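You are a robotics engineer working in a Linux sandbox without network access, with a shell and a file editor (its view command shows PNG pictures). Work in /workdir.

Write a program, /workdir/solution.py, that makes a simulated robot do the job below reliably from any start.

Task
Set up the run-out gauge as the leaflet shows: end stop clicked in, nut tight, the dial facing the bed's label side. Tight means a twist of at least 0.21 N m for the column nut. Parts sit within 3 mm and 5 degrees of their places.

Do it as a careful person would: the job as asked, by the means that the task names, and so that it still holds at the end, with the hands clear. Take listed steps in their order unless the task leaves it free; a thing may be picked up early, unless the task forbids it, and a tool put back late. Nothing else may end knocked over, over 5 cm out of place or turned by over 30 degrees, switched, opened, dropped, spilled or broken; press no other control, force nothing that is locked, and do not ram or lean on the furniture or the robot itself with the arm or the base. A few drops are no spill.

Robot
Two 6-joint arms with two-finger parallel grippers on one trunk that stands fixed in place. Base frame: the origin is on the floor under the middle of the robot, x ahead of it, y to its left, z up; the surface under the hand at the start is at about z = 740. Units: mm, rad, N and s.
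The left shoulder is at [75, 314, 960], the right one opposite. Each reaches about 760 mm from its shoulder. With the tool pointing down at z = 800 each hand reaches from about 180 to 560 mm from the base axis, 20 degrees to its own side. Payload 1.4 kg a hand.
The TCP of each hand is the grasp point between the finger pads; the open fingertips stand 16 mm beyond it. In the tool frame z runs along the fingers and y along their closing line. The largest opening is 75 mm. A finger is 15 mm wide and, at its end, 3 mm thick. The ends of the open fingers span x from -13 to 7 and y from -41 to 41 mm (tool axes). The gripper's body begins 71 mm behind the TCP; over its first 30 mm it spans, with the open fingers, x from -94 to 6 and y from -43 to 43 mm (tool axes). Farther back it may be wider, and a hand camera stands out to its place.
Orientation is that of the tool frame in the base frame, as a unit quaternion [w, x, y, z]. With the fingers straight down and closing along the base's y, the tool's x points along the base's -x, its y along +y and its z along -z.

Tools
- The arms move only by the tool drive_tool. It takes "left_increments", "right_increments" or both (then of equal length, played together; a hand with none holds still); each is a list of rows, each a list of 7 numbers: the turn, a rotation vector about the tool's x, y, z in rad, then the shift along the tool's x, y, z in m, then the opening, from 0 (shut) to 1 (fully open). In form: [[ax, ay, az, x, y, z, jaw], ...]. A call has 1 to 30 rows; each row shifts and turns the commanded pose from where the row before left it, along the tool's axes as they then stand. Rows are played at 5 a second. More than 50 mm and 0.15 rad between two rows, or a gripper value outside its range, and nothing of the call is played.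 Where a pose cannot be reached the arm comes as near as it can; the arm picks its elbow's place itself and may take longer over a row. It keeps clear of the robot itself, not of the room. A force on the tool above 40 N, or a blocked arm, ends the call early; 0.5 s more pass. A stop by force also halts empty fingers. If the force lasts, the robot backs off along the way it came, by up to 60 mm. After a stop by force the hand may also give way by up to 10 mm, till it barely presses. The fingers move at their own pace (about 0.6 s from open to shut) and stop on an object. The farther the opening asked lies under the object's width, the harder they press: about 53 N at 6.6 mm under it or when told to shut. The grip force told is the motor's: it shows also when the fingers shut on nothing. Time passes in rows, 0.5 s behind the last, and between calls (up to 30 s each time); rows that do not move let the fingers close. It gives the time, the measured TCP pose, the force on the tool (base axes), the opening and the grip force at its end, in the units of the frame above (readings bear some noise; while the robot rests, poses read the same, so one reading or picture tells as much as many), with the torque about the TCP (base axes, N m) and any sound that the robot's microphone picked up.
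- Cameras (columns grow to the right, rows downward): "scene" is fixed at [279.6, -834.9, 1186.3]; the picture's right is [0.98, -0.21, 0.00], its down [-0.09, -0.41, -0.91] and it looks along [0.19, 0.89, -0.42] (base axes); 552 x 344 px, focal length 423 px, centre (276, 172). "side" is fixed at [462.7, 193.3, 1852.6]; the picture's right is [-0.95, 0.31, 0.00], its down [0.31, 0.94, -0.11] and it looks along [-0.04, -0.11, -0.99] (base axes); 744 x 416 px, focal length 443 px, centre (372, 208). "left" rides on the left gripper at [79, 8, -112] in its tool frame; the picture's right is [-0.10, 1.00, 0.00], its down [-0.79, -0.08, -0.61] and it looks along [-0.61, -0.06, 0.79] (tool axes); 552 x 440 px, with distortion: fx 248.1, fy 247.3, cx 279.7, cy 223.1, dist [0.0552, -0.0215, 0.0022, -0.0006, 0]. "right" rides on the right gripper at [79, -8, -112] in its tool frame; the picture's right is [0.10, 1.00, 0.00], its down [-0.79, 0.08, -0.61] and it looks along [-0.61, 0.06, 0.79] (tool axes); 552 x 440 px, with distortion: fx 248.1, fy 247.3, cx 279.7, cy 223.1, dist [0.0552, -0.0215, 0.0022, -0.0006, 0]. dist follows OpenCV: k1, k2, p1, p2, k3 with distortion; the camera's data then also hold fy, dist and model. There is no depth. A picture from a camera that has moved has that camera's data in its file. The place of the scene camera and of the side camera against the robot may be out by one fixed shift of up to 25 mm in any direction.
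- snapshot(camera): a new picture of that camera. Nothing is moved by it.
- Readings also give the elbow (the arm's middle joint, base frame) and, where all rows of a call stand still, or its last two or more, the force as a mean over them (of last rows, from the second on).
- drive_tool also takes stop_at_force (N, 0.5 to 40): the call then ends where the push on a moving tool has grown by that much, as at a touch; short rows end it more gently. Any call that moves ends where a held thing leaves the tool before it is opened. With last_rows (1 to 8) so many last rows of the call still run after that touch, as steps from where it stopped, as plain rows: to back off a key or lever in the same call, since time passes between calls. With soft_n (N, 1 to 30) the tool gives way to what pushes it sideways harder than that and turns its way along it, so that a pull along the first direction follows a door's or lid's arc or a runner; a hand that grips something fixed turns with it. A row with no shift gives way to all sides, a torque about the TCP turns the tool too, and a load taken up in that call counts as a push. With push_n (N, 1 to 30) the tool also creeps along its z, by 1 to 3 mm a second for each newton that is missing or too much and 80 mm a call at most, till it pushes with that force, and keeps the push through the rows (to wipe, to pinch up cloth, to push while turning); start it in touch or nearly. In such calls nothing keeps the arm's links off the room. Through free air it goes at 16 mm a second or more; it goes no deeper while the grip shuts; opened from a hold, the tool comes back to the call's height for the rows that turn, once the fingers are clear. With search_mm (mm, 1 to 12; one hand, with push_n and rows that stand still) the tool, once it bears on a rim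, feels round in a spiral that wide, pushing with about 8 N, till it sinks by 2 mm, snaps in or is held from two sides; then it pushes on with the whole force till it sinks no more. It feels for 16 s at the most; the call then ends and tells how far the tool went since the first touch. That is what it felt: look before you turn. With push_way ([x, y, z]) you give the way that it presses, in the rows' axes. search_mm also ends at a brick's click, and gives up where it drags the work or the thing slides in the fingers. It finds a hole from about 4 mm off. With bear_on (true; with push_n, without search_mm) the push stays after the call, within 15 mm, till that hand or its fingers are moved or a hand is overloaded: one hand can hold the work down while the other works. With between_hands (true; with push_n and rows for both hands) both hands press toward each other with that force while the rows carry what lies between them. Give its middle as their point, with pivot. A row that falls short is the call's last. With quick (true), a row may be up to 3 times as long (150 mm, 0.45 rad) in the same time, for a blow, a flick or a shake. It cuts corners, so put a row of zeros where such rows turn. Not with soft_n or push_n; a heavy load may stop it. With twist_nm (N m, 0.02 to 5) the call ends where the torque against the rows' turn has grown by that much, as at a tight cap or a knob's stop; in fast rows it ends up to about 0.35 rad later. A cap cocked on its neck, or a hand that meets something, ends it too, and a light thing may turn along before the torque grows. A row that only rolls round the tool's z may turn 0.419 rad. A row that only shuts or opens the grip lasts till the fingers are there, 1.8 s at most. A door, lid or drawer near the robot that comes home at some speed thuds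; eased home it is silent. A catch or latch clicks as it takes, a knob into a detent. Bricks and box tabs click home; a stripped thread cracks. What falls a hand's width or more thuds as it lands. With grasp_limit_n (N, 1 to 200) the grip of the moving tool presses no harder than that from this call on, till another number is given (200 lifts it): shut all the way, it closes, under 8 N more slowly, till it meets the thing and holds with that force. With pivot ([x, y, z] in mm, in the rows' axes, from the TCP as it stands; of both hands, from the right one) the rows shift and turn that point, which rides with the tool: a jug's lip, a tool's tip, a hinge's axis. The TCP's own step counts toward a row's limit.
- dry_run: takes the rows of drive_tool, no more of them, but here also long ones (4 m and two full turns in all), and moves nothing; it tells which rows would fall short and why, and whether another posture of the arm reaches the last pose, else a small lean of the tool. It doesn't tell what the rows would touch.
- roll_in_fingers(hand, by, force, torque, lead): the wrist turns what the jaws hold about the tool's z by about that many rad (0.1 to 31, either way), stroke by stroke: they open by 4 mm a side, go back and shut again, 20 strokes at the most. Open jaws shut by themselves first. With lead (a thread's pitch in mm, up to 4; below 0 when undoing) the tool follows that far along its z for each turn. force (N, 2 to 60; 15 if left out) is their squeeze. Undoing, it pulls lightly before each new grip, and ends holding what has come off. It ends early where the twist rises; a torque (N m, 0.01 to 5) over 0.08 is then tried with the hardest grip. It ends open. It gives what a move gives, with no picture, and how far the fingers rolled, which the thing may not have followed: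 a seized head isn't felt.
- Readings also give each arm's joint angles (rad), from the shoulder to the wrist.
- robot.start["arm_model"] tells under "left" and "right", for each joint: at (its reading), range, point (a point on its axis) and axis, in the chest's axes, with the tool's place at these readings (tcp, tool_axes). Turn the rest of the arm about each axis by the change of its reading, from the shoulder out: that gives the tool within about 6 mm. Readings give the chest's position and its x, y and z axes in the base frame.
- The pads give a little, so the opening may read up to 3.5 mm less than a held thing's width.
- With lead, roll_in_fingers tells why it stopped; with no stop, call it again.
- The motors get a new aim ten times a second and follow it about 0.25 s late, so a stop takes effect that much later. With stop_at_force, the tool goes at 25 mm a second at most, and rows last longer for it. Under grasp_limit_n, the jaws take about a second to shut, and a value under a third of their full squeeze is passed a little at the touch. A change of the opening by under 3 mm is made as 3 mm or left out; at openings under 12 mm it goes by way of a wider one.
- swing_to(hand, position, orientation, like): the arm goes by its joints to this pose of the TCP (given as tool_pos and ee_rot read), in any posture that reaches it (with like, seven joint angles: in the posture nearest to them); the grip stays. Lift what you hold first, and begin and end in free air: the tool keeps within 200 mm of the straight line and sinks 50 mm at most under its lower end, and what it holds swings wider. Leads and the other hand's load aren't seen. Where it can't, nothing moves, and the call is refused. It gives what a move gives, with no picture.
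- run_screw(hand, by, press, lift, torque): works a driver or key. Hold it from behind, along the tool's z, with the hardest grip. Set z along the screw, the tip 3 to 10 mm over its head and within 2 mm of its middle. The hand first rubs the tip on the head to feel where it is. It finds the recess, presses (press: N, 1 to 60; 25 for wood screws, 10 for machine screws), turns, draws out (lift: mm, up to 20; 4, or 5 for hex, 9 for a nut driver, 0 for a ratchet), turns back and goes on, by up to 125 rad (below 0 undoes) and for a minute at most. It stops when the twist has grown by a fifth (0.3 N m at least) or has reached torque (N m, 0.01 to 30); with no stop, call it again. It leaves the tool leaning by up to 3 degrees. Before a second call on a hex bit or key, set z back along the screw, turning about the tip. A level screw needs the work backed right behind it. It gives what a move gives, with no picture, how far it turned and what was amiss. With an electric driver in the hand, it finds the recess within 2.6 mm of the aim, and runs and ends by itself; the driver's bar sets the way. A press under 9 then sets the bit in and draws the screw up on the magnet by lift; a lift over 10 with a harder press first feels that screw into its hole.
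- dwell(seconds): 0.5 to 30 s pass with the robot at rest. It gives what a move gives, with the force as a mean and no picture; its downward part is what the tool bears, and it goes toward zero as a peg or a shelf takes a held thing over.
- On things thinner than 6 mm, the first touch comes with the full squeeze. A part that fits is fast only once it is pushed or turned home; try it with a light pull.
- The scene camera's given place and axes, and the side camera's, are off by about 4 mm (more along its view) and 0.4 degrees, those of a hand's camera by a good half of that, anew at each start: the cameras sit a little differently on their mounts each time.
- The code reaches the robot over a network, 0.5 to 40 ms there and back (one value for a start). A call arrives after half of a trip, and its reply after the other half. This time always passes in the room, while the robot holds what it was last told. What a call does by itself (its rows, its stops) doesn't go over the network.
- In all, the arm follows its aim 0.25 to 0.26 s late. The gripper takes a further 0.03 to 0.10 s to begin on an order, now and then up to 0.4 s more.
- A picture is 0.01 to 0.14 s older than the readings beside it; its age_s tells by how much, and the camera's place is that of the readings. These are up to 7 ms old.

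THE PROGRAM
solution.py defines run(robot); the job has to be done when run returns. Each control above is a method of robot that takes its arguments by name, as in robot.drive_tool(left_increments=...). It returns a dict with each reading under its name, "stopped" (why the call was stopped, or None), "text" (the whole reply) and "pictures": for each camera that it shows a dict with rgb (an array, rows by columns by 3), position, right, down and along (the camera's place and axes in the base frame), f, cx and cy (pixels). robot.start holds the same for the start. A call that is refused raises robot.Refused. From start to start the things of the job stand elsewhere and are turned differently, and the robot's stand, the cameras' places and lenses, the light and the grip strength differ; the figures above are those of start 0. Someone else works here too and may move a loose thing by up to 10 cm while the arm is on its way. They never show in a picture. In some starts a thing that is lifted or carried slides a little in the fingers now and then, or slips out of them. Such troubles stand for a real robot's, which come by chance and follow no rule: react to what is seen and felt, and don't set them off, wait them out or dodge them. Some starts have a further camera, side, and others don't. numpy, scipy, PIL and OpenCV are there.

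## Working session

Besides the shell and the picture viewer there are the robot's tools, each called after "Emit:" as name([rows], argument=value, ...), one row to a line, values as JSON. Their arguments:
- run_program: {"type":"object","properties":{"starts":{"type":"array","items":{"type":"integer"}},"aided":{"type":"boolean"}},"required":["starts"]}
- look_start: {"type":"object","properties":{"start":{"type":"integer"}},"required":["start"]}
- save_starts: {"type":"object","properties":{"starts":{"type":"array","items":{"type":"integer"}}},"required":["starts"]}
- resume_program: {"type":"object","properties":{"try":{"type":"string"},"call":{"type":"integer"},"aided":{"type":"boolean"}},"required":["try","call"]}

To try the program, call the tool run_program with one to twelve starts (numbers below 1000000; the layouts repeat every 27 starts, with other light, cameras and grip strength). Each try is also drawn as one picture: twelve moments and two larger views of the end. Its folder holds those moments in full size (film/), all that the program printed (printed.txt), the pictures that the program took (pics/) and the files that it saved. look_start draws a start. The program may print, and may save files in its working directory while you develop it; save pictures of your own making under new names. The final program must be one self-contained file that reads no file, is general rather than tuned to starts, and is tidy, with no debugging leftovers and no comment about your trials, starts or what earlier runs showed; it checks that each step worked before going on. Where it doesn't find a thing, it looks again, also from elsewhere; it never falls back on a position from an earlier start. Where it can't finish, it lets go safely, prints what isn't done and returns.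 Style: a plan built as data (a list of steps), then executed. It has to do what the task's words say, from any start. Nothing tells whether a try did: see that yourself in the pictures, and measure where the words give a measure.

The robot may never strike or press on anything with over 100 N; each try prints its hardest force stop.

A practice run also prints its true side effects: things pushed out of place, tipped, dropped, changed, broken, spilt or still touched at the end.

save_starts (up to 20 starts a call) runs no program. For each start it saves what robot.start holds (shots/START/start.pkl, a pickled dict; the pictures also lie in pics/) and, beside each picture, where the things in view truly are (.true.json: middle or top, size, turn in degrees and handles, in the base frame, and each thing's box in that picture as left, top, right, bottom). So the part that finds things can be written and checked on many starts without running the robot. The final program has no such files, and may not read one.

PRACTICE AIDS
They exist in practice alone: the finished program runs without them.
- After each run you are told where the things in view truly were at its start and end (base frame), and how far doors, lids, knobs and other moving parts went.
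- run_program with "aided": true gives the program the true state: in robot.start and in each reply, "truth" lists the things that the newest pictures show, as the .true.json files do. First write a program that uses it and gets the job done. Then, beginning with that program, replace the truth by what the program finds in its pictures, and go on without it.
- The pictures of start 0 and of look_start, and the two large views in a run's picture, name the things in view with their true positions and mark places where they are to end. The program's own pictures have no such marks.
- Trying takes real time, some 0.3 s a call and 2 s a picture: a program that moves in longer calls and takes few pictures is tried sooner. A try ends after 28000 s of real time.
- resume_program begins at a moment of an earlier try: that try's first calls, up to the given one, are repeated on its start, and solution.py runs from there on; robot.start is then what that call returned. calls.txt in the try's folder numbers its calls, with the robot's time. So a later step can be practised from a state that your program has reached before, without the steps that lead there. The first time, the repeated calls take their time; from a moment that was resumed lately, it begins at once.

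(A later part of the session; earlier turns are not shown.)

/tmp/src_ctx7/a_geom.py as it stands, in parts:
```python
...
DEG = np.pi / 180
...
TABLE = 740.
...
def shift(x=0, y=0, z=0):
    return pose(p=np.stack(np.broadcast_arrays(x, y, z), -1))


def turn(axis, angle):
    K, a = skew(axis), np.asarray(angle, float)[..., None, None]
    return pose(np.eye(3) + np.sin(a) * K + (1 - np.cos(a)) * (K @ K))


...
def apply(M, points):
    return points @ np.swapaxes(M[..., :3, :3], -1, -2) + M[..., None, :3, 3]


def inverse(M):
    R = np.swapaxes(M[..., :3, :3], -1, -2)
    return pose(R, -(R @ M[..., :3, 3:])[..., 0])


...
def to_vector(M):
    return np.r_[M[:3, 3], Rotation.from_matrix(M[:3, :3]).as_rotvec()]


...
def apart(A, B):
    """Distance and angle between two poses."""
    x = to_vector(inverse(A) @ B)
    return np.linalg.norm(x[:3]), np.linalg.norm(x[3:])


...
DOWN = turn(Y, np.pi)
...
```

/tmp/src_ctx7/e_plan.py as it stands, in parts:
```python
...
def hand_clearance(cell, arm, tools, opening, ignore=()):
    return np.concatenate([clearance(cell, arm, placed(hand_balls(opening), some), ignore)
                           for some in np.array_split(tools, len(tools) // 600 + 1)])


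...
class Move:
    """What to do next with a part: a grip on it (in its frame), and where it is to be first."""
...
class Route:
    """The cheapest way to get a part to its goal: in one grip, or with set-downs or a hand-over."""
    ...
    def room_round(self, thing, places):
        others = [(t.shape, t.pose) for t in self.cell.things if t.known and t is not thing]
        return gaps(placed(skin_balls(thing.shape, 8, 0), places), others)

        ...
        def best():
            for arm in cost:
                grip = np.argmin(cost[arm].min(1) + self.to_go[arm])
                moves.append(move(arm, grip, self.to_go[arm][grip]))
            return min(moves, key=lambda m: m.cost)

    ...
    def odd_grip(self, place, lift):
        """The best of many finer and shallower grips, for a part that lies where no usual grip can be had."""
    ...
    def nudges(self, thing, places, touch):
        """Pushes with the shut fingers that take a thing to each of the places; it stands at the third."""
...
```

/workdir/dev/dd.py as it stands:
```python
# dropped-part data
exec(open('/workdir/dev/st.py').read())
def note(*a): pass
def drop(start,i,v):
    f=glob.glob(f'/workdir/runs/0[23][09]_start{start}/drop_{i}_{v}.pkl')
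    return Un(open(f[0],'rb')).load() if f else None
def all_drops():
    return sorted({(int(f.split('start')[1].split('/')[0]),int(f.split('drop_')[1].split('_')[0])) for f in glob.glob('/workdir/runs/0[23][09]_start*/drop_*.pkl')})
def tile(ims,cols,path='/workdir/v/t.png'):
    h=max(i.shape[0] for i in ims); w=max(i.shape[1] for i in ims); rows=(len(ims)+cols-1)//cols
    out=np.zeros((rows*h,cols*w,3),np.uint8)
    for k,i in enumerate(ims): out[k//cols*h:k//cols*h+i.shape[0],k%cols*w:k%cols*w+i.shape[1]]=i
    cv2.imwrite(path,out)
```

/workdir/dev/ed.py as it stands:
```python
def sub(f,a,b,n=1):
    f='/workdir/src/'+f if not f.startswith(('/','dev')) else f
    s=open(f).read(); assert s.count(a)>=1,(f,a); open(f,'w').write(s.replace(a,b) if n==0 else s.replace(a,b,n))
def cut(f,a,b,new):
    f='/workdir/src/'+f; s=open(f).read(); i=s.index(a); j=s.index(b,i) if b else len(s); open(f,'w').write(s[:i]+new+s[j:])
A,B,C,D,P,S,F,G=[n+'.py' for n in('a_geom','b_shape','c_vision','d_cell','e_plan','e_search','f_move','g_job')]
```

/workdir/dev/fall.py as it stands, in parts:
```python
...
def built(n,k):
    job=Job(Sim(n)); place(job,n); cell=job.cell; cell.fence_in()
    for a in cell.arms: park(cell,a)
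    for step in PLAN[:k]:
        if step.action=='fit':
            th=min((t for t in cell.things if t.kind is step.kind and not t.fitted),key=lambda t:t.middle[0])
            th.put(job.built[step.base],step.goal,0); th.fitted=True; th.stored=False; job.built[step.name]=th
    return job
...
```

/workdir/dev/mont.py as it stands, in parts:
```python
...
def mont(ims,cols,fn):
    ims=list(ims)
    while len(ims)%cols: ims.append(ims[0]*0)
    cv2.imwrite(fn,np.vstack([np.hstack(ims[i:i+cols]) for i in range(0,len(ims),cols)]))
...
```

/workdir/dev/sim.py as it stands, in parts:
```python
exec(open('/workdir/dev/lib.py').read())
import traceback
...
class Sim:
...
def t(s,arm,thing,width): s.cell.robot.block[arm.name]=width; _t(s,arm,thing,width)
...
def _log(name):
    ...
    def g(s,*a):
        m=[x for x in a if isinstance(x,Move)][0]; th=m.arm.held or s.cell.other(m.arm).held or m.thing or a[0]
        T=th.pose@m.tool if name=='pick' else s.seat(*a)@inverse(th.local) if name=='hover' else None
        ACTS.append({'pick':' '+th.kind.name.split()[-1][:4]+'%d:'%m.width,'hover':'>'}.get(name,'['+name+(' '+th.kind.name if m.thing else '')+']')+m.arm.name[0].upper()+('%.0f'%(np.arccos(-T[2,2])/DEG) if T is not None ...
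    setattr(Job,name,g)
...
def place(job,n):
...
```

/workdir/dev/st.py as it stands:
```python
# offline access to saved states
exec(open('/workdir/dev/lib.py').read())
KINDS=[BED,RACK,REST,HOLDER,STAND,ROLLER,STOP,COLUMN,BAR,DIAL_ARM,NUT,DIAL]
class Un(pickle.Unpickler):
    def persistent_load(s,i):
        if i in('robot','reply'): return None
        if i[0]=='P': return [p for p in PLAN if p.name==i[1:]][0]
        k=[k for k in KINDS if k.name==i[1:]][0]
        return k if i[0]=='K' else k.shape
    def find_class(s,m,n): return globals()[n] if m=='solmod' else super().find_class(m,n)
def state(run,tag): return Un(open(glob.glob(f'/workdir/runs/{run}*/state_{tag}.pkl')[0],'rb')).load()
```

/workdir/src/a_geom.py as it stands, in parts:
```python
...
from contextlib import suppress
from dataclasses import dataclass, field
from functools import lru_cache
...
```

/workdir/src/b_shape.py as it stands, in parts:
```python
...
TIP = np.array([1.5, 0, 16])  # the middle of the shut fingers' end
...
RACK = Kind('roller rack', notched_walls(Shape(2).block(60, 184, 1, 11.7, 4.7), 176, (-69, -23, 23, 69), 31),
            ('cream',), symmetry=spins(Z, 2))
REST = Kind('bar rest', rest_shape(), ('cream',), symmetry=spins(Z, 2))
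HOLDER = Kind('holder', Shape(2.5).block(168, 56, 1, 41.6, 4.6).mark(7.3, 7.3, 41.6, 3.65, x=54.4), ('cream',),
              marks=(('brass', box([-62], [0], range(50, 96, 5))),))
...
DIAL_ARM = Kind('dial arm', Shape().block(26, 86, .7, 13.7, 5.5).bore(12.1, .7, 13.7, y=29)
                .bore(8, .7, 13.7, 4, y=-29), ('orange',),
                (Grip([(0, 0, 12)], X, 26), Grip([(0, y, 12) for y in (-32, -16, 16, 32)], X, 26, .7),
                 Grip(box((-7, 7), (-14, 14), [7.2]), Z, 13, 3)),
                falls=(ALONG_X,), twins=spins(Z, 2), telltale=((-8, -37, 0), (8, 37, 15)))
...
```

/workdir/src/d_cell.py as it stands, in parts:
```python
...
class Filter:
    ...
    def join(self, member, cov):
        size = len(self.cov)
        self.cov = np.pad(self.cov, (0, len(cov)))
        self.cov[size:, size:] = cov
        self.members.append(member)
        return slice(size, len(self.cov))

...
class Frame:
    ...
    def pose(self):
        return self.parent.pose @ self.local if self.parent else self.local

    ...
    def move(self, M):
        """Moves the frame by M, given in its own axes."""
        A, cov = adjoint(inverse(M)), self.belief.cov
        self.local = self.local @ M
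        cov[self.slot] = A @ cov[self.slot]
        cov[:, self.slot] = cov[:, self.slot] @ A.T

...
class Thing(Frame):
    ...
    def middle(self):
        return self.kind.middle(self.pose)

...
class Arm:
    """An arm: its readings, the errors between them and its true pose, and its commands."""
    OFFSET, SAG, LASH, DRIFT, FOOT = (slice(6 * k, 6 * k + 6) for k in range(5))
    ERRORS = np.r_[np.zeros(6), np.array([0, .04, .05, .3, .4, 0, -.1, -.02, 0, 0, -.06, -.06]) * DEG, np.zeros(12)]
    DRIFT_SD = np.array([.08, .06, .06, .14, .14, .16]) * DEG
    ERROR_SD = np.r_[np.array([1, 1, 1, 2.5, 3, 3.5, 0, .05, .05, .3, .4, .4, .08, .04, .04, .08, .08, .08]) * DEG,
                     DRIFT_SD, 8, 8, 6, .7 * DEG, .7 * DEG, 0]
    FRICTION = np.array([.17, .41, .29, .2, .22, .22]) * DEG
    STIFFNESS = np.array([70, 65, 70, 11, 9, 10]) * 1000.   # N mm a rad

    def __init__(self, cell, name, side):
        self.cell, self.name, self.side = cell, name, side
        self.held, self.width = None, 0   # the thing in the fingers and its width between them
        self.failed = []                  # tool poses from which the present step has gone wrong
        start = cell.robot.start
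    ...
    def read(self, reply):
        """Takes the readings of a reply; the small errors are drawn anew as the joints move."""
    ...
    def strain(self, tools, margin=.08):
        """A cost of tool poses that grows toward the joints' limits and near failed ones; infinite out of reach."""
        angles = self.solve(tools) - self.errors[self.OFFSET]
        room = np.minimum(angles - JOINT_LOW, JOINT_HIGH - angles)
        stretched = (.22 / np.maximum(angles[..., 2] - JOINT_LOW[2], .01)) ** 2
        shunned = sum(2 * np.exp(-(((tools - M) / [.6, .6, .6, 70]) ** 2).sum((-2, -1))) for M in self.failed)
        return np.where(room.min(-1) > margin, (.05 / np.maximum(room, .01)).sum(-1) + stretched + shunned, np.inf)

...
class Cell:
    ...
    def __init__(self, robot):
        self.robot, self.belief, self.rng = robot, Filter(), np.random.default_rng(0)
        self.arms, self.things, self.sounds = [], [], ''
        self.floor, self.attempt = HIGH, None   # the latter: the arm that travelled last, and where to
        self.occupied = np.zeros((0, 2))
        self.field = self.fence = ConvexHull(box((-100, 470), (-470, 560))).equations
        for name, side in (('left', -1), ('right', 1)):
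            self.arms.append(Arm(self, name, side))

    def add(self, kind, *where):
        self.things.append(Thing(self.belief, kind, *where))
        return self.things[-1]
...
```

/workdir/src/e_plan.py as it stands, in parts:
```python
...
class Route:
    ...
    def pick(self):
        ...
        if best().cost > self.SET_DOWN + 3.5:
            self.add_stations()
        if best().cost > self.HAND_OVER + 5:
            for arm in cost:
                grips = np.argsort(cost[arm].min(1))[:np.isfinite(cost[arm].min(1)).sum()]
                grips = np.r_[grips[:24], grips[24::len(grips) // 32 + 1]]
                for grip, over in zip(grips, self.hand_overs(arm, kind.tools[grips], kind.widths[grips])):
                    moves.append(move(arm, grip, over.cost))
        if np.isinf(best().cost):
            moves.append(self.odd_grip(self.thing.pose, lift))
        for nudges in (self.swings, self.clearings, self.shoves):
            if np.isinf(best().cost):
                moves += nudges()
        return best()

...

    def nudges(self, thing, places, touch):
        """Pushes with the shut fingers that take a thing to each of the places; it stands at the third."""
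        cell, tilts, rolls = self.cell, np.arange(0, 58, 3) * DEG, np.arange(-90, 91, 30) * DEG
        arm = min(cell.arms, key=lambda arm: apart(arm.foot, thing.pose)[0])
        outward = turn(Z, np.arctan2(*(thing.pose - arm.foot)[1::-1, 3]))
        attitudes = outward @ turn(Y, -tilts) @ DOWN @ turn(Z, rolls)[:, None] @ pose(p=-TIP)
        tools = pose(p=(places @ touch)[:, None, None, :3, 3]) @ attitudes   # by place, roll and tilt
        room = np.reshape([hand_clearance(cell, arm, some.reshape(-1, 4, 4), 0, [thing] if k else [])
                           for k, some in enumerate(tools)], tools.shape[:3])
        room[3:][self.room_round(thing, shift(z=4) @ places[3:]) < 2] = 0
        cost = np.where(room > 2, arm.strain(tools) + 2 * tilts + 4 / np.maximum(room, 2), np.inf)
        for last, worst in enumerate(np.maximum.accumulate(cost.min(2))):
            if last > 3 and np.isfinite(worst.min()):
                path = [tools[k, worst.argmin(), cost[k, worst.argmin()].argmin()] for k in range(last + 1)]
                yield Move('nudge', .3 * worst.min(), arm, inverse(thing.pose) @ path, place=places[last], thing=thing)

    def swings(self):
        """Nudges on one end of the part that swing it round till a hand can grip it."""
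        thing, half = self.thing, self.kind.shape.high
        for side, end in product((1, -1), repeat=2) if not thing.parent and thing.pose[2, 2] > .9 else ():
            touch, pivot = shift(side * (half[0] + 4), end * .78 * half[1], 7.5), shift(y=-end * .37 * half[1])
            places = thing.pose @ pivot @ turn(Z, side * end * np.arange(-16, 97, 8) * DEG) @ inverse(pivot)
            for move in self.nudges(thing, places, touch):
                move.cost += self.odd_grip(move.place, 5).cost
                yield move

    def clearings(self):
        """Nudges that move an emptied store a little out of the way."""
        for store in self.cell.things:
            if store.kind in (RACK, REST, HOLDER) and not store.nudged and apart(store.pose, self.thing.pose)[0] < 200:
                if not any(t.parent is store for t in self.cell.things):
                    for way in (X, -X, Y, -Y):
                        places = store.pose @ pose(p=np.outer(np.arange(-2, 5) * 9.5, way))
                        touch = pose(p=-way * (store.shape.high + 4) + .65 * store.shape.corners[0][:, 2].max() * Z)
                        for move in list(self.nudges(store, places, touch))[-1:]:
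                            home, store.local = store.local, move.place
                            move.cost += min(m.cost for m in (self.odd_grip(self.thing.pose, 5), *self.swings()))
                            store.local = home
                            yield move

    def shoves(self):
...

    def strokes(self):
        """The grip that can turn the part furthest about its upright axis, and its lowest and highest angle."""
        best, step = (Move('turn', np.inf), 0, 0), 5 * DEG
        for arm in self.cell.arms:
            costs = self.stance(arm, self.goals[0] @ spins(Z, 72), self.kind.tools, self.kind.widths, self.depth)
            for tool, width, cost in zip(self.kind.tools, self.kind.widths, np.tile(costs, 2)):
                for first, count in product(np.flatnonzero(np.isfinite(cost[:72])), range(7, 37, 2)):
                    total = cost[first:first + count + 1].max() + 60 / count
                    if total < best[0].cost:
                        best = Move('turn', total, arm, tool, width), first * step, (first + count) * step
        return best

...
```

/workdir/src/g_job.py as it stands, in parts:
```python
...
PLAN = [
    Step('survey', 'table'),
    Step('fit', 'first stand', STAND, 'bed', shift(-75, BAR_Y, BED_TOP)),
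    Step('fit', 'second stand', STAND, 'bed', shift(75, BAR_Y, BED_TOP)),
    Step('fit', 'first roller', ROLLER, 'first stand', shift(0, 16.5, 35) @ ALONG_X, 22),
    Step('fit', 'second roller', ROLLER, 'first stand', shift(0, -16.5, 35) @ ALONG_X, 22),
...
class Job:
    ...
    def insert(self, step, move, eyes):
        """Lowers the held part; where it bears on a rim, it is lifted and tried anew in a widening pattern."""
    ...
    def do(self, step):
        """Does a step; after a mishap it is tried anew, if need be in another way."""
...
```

```bash
cd /workdir && export OMP_NUM_THREADS=1 && python - <<'E'
import sys; sys.path.insert(0,'/workdir/dev')
from ed import *
sub(D,"np.array([1, 1, 1, 2.5, 3, 3.5,","np.array([1.2, 1, 1, 2.5, 3, 3.5,")
sub(D,"DRIFT_SD, 8, 8, 6, .7 * DEG, .7 * DEG, 0]","DRIFT_SD, 11, 11, 6, .7 * DEG, DEG, 0]")
sub(D,"""            self.arms.append(Arm(self, name, side))
""","""            self.arms.append(Arm(self, name, side))
        anchor = self.arms[1].slot.start + np.r_[0, Arm.FOOT][:3]   # the room is reckoned from the right arm's foot
        self.belief.cov[anchor, anchor] = 0
""")
E
cat > dev/v7.py <<'E'
import sys; A=sys.argv[1:]; sys.argv=sys.argv[:1]; __name__='x'
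exec(open('/workdir/dev/sim.py').read())
job=Job(Sim(15)); place(job,15); cell=job.cell
for step in PLAN[:11]: job.do(step)
step=PLAN[11]
th=[t for t in cell.things if t.kind is DIAL_ARM][0]; ho=[t for t in cell.things if t.kind is HOLDER][0]
print(th.middle,ho.middle)
route=Route(cell,th,job.built['column'].pose@step.goal,step.depth); home=ho.local
for d in eval(A[0]):
  ho.local=shift(*d)@home; print('holder',d)
  for x in (770,750,730,710,690):
    print(x,' | '.join(''.join((lambda c:'.' if np.isinf(c) else str(min(9,int(c))))(route.odd_grip(shift(x,y,TABLE)@turn(Z,a*DEG),5).cost) for a in range(-90,90,15)) for y in (-190,-230,-270,-310)),flush=True)
E
(python dev/v7.py "[(-38,0)]" > /tmp/a.txt & python dev/v7.py "[(0,-38),(0,0)]" > /tmp/b.txt; wait); cat /tmp/a.txt /tmp/b.txt
```

```text
[ 732.  -283.   747.2] [ 628.  -285.   761.3]
holder (-38, 0)
770 ...........8 | ............ | ............ | ............
750 ...........3 | ..........7. | ............ | ..3.........
730 ...........2 | 6.........3. | 36.4........ | 232........7
710 223.......42 | 223.......32 | 223......642 | 2239......42
690 222.......32 | 222.......22 | 222.......32 | 2234......32
[ 732.  -283.   747.2] [ 628.  -285.   761.3]
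holder (0, -38)
770 3..........8 | ...........3 | ............ | ............
750 33.........3 | 23........83 | 22........53 | 22.........3
730 222........2 | 223........3 | 22........82 | 22.........4
710 222.......42 | 223.......93 | 22........43 | 22..........
690 2222......22 | 222......4.3 | 22.........3 | 22.........3
holder (0, 0)
770 ...........8 | ............ | ............ | ............
750 33.........3 | 22.........3 | 22.........3 | 22.........3
730 223........3 | 22.........3 | 22.........7 | 23..........
710 222........3 | 22........93 | 22.......... | 23..........
690 222........3 | 22.........3 | 22.........3 | 22.........3
```

```bash
cd /workdir && cat dev/fall.py; awk '$1>=392 && $1<=404' runs/031_start76/notes.txt | cut -c1-150; grep -h -A8 '>> nudge' runs/028_start4[45]/notes.txt | cut -c1-100 | grep -v miss; ls runs/031_start76/ov | tail -3
```

```text
# kinematic test on random fallen poses:  dev/fall.py STEPS first count
__name__='x'
exec(open('/workdir/dev/sim.py').read())
def built(n,k):
    job=Job(Sim(n)); place(job,n); cell=job.cell; cell.fence_in()
    for a in cell.arms: park(cell,a)
    for step in PLAN[:k]:
        if step.action=='fit':
            th=min((t for t in cell.things if t.kind is step.kind and not t.fitted),key=lambda t:t.middle[0])
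            th.put(job.built[step.base],step.goal,0); th.fitted=True; th.stored=False; job.built[step.name]=th
    return job
def fallen(seed,k):
    rng=np.random.default_rng(seed*100+k)
    while True:
        n=rng.integers(27)
        try: job=built(n,k); break
        except KeyError: pass
    cell=job.cell; step=PLAN[k]; kind=step.kind
    th=min((t for t in cell.things if t.kind is kind and not t.fitted),key=lambda t:t.middle[0]); a=th.middle; b=(job.built[step.base].pose@step.goal)[:3,3]
    th.lose(True); H=relief(cell); skin=kind.shape.skin(3); rests=kind.stands+kind.falls; r=rng.integers(len(rests))
    others=[(t.shape,t.pose) for t in cell.things if t.known]
    while True:
        p=a+(b-a)*rng.random()+rng.normal(0,40,3); M=turn(Z,rng.uniform(0,7))@rests[r]; M=pose(p=(p-kind.middle(M))*[1,1,0])@M
        c=kind.middle(M); h=View.read(H,(c[:2]-ZONE[0])[None,None])[0,0]-TABLE
        if h>20: continue
        M=shift(z=h+.3)@M
        if c[0]>280 and gaps(placed(skin_balls(kind.shape,3,0),M[None]),others)[0]>-.5: break
    th.put(None,M,0); th.lost=False; cell.fence_in()
    return job,th,f'{seed} L{n} rest{r} h{h:.0f} {c[:2].round()}'
def real(s,i,M):
    rj,eye,rt,pic,T,hint=drop(s,i,0); job=Job(Sim(0)); cell=job.cell; first=state(f'0[23][09]_start{s}',1).cell
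    for t,u in zip(cell.things,first.things):
        if t.parent is None: t.put(None,u.pose,0); t.lost=False
    cell.fence_in()
    for a in cell.arms: park(cell,a)
    for step in PLAN[:i+1]:
        if step.action=='fit':
            th=min((t for t in cell.things if t.kind is step.kind and not t.fitted),key=lambda t:t.middle[0])
            if step is not PLAN[i]: th.put(job.built[step.base],step.goal,0); th.fitted=True; th.stored=False; job.built[step.name]=th
    th.lose(True); bad=gaps(placed(skin_balls(th.shape,3,0),M[None]),[(t.shape,t.pose) for t in cell.things if t.known])[0]<-3
    th.put(None,M,0); th.lost=False; cell.fence_in(); return job,th,bad
if 'fall' in sys.argv[0] and sys.argv[1]=='real':
    exec(open('/workdir/dev/st.py').read().split("lib.py').read())")[1]); exec(open('/workdir/dev/dd.py').read().split("pass",1)[1])
    for (s,i),M in pickle.load(open(f'dev/drops{sys.argv[2]}.pkl','rb')).items():
        if len(sys.argv)>3 and f'{s}.{i}' not in sys.argv: continue
        job,th,bad=real(s,i,M); ACTS.clear()
        if bad: print('(skip)',end=''); continue
        try: job.do(PLAN[i]); print(f' {s}.{i}',''.join(a[:5] for a in ACTS if a[0]=='['),end='',flush=True)
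        except Trouble as e: print('\n  ',s,i,th.middle.round(),e,''.join(ACTS),[f.name for f in traceback.extract_tb(e.__traceback__)][3:],flush=True)
elif 'fall' in sys.argv[0]:
  for k in eval(sys.argv[1]):
    good_=0; acts=Counter()
    for seed in range(int(sys.argv[2]),int(sys.argv[2])+int(sys.argv[3])):
        job,th,text=fallen(seed,k); ACTS.clear(); t0=time.time()
        try: job.do(PLAN[k]); good_+=1; acts[text.split()[2]+''.join(a for a in ACTS if a[0]=='[').replace(']L','').replace(']R','')]+=1; VERB and print(text,''.join(ACTS))
        except Trouble as e: print('  ',k,text,e,''.join(ACTS),[f.name for f in traceback.extract_tb(e.__traceback__)][3:],flush=True)
    print(PLAN[k],good_,dict(acts),flush=True)
 392 >> DROP [420.5 -3.3 838.2]
 394 TROUBLE fit the test bar the test bar has slipped out of the fingers
 396 >> search
 398    see r rest 0.93/0.88 d2.0
 398 candidate [421.6 -0.9 740.3] 0.55
 400    see r 
 400   pin [421.0 -6.0 744.6] [87.1 89.9] True
 402    see r 
 402   pin [420.7 -5.7 744.9] [85.4 89.7 97.5] True
 402 TROUBLE fit the test bar no hand can grip the test bar
 404 TROUBLE fit the test bar no hand can grip the test bar
 326 >> nudge
 329    see l arm 0.96/1.00 d0.3
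 333 nudged [-0.7 -1.3 0.4]
 336    see l arm 0.24/1.00 d31.4
 336 TROUBLE fit the dial arm the dial arm is not where it was
 338 >> search
 340    see l 
 342    see l arm 0.96/1.00 d0.7
 342 pick dial arm left cost 2.42 tilt 23 w 26.00 at [564.5 97.5 747.2]
--
 343 >> nudge
 346    see r arm 0.87/0.90 d0.7
 348 lag 5.69
 350 nudged [5.1 -1.0 -1.9]
 353    see r arm 0.96/1.00 d17.4
 353 pick dial arm right cost 9.31 tilt 38 w 26.00 at [659.1 -186.7 746.8]
 356    see r arm 0.94/0.60 d2.1
 359    see r arm 0.97/0.37 d0.9
 361    see r arm 0.94/0.31 d0.9
0398.jpg
0400.jpg
0402.jpg
```

```bash
cd /workdir && python - <<'E'
import cv2,sys,glob
sys.path.insert(0,'dev'); from mont import mont
f=['runs/031_start76/ov/0400.jpg','runs/031_start76/ov/0402.jpg','runs/028_start44/ov/0329.jpg','runs/028_start44/ov/0336.jpg','runs/028_start45/ov/0346.jpg','runs/028_start45/ov/0353.jpg']
mont([cv2.resize(cv2.imread(x)[50:750,150:950],None,fx=.6,fy=.6,interpolation=cv2.INTER_AREA) for x in f],3,'v/t.png')
E
```

```text
(no output)
```

View /workdir/v/t.png

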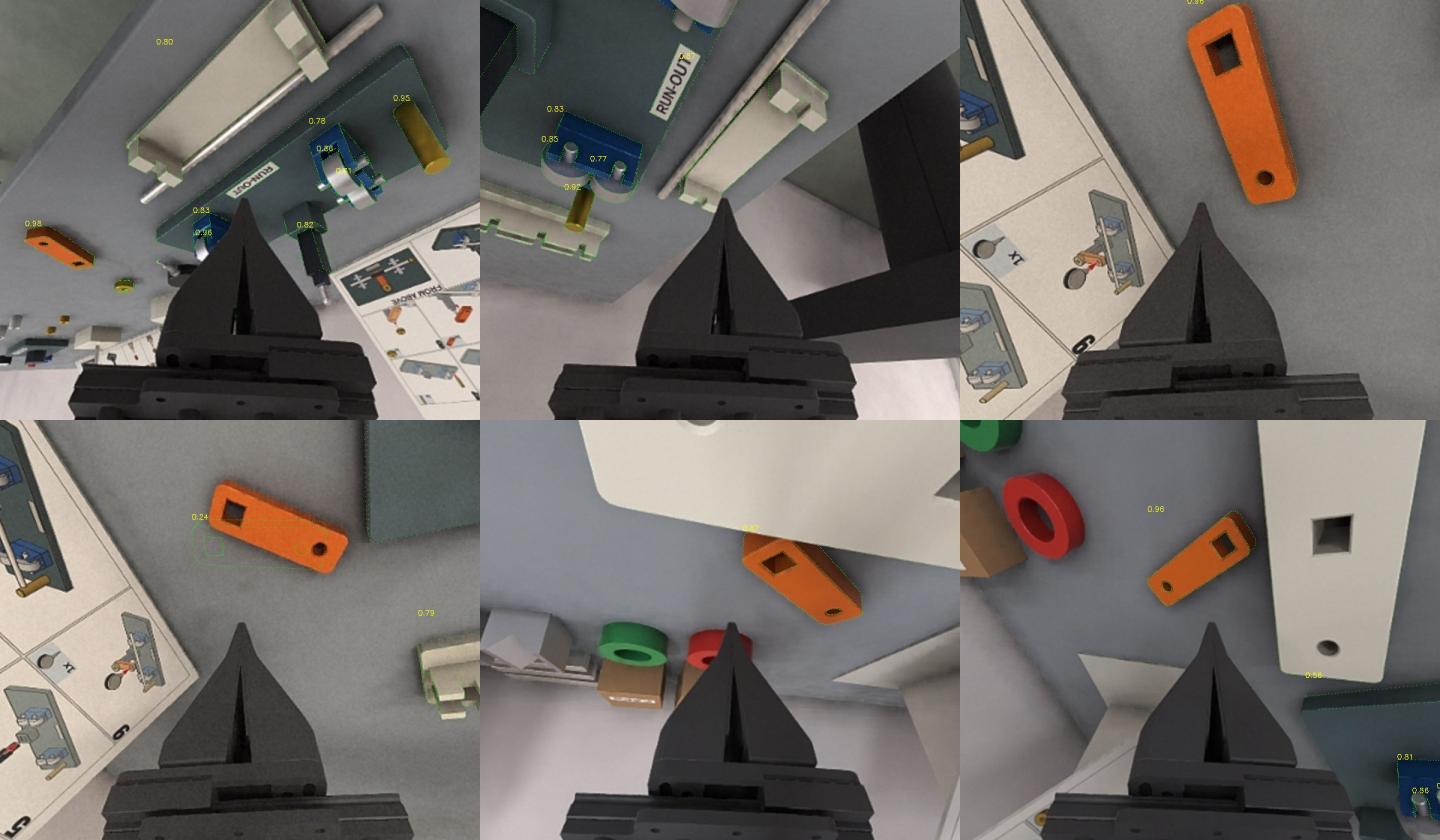

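```bash
cd /workdir && export OMP_NUM_THREADS=1 && python - <<'E'
import sys; sys.path.insert(0,'/workdir/dev')
from ed import *
cut(P,'    def nudges(self','    def strokes','''    def nudges(self, thing, places, touch):
        """Pushes with the shut fingers that take a thing to each of the places; it stands at the third."""
        cell, tilts, rolls = self.cell, np.arange(0, 61, 3) * DEG, np.arange(-90, 91, 30) * DEG
        arm = min(cell.arms, key=lambda arm: apart(arm.foot, thing.pose @ touch)[0])
        outward = turn(Z, np.arctan2(*(thing.pose @ touch - arm.foot)[1::-1, 3]))
        attitudes = outward @ turn(Y, -tilts) @ DOWN @ turn(Z, rolls)[:, None] @ pose(p=-TIP)
        paths, worst = [], 0   # by roll
        for k, place in enumerate(places):
            tools = pose(p=(place @ touch)[:3, 3]) @ attitudes
            cost = arm.strain(tools) + 2 * tilts + np.where(np.isinf(worst), np.inf, 0)[..., None]
            room = hand_clearance(cell, arm, tools[np.isfinite(cost)], 0, [thing] if k else [])
            cost[np.isfinite(cost)] += np.where(room > 2, 4 / np.maximum(room, 2), np.inf)
            paths.append(tools[np.arange(len(rolls)), cost.argmin(1)])
            worst = np.maximum(worst, cost.min(1))
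            if np.isinf(worst.min()) or (k > 2 and self.room_round(thing, shift(z=4) @ places[[k]])[0] < -1):
                return
            if k > 3:
                path = inverse(thing.pose) @ np.array(paths)[:, worst.argmin()]
                yield Move('nudge', .3 * worst.min(), arm, path, place=place, thing=thing)

    def pushes(self, thing, sides):
        """Nudges that swing a long thing by an end, and straight ones from so many sides."""
        skin = apply(thing.pose, thing.shape.skin(3))
        long = np.linalg.eigh(np.cov(skin[:, :2].T))[1][:, 1]
        end = .85 * np.ptp(skin[:, :2] @ long) / 2
        lines = list(product((90, 270), (-end, end) if end > 24 else ()))   # each a direction and an offset
        lines += product((0, 180), (-3.5, 3.5) if sides > 4 else ())
        lines += product(np.linspace(0, 360, sides, False), [0])
        for angle, offset in lines:
            frame = pose(p=thing.middle) @ turn(Z, np.arctan2(*long[::-1]) + angle * DEG)
            strip = apply(shift(y=-offset) @ inverse(frame), skin)
            x, _, z = strip[np.abs(strip[:, 1]) < 7].T
            face = z[x < x.min() + 3]
            touch = inverse(thing.pose) @ frame @ shift(x.min() - 4, offset, face.min() + .6 * np.ptp(face))
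            swings = abs(offset) > 24
            travel = np.r_[-8, -4, np.arange(0, 39 if thing is not self.thing else 115 if swings else 58, 9.5)]
            steps = shift(y=-offset) @ turn(Z, -travel / offset / 2) @ shift(y=offset) if swings else shift(travel)
            places = shift(z=10 * (travel < -4)) @ frame @ steps @ inverse(frame) @ thing.pose
            yield from list(self.nudges(thing, places, touch))[::-2 if swings and thing is self.thing else -9]

    def after(self, move, outlook):
        """A nudge with the cost that the outlook from its end adds."""
        home, move.thing.local = move.thing.local, move.place
        cost = outlook()
        move.thing.local = home
        return replace(move, cost=move.cost + cost)

    def make_room(self):
        """Nudges of the part, or of an emptied store beside it, after which (or after one more) a hand can grip it."""
        things, part = self.cell.things, self.thing

        def grip():
            return self.odd_grip(part.pose, 5).cost

        def swing_and_grip():
            return min((self.after(move, grip).cost for move in self.pushes(part, 0)), default=np.inf)

        firsts = [] if part.parent else list(self.pushes(part, 24 if part.shape.radius < 60 else 8))
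        for store in things:
            if store.kind in (RACK, REST, HOLDER) and not store.nudged and apart(store.pose, part.pose)[0] < 200:
                firsts += [] if any(t.parent is store for t in things) else self.pushes(store, 4)
        moves = [move for move in (self.after(first, grip) for first in firsts) if np.isfinite(move.cost)]
        if not (moves or part.parent):
            seconds = (self.after(first, swing_and_grip) for first in firsts)
            moves = list(islice((move for move in seconds if np.isfinite(move.cost)), 8))
        return moves

''')
sub(P,'''        for nudges in (self.swings, self.clearings, self.shoves):
            if np.isinf(best().cost):
                moves += nudges()
''','''        if np.isinf(best().cost):
            moves += self.make_room()
''')
sub(A,'from dataclasses import dataclass, field','from dataclasses import dataclass, field, replace')
sub('dev/sim.py',"(' '+th.kind.name if m.thing else '')","(' %s %s %.0f'%(th.kind.name,(th.kind.middle(m.place)-th.middle)[:2].round(),to_vector(inverse(th.pose)@m.place)[3:]@th.pose[2,:3]/DEG) if m.thing else '')")
E
(python dev/sim.py 15 9 10 > /tmp/a.txt 2>&1 & python dev/sim.py 13 17 18 > /tmp/b.txt 2>&1; wait); cat /tmp/a.txt /tmp/b.txt | sed 's/stop.*bar9//' | tail -20
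```

```text
15 ok 44s  :L8>L17[nudge holder [-38.  -3.] 0]R[nudge dial arm [-21. -10.] 37]R arm26:R55>R55 nut28:L23>L22 dial55:R7[set_down]R dial55:R22>R67
9 ok 40s  :L8>L31 arm26:R45>R45 nut28:R45>R45[nudge dial [-56.   8.] 0]R dial55:R30[hand_over]L>L42
10 ok 40s  :R8>R17[nudge dial arm [-39.  22.] -74]R arm26:R23[set_down]R arm26:L23>L22 nut28:R30>R30 dial55:R22>R67
13 ok 24s  :L0>L15[nudge dial arm [-15. -33.] 60]R arm26:R45>R45 nut28:R45>R45 dial55:R22>R68
17 ok 48s  :R8>R17[nudge dial arm [-18.  -5.] 30]L arm26:L38>L37 nut28:R15>R15 dial55:R23[hand_over]L>L37
18 ok 38s  :L8>L17[nudge holder [-38.  -1.] 0]R arm26:R45[hand_over]L>L30 nut28:L23>L22 dial55:R15[set_down]R dial55:R22>R67
```

```bash
cd /workdir && ls && ls dev src && wc -l src/*.py && cat build.sh
```

```text
__pycache__
build.sh
dev
pics
runs
shots
solution.py
src
start0
tools_truth.py
v
dev:
all.sh
armfit.py
ba.py
ba1.pkl
ba1.py
ba2.py
ba3.pkl
ba3.py
ba4.pkl
ba4.py
ba5.py
ba6.pkl
ba6.py
c1.py
dd.py
draw.py
drops0.pkl
drops1.pkl
e1.py
e2.py
e3.py
e4.py
ed.py
f1.py
fall.py
g1.py
g2.py
geo.json
geo.py
harness.py
hooks.py
k1.py
k2.py
kin.py
l1.py
lib.py
mont.py
n.sh
ov.py
p1.py
p2.py
poses19.pkl
r1.py
r10.py
r11.py
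r2.py
r3.py
r4.py
r5.py
r6.py
r7.py
raw.py
replay.py
s.py
s1.py
sim.py
st.py
t1.py
t2.py
t20.py
t21.py
t22.py
t23.py
t24.py
t25.py
t3.py
t4.py
t5.py
t6.py
top.py
txt.py
u1.py
u2.py
u3.py
u4.py
u5.py
u6.py
u7.py
u8.py
u9.py
v1.py
v2.py
v3.py
v4.py
v5.py
v6.py
v7.py
v8.py
vis.py
why.py

src:
a_geom.py
b_shape.py
c_vision.py
d_cell.py
e_plan.py
e_search.py
f_move.py
g_job.py
   161 src/a_geom.py
   348 src/b_shape.py
   187 src/c_vision.py
   536 src/d_cell.py
   406 src/e_plan.py
   103 src/e_search.py
    77 src/f_move.py
   531 src/g_job.py
  2349 total
#!/bin/bash
cd /workdir
if [ -n "$1" ]; then cat src/[a-z]_*.py dev/hooks.py "$1" > solution.py; else cat src/[a-z]_*.py | grep -v '^\s*note(' > solution.py; fi
python -m py_compile solution.py
```

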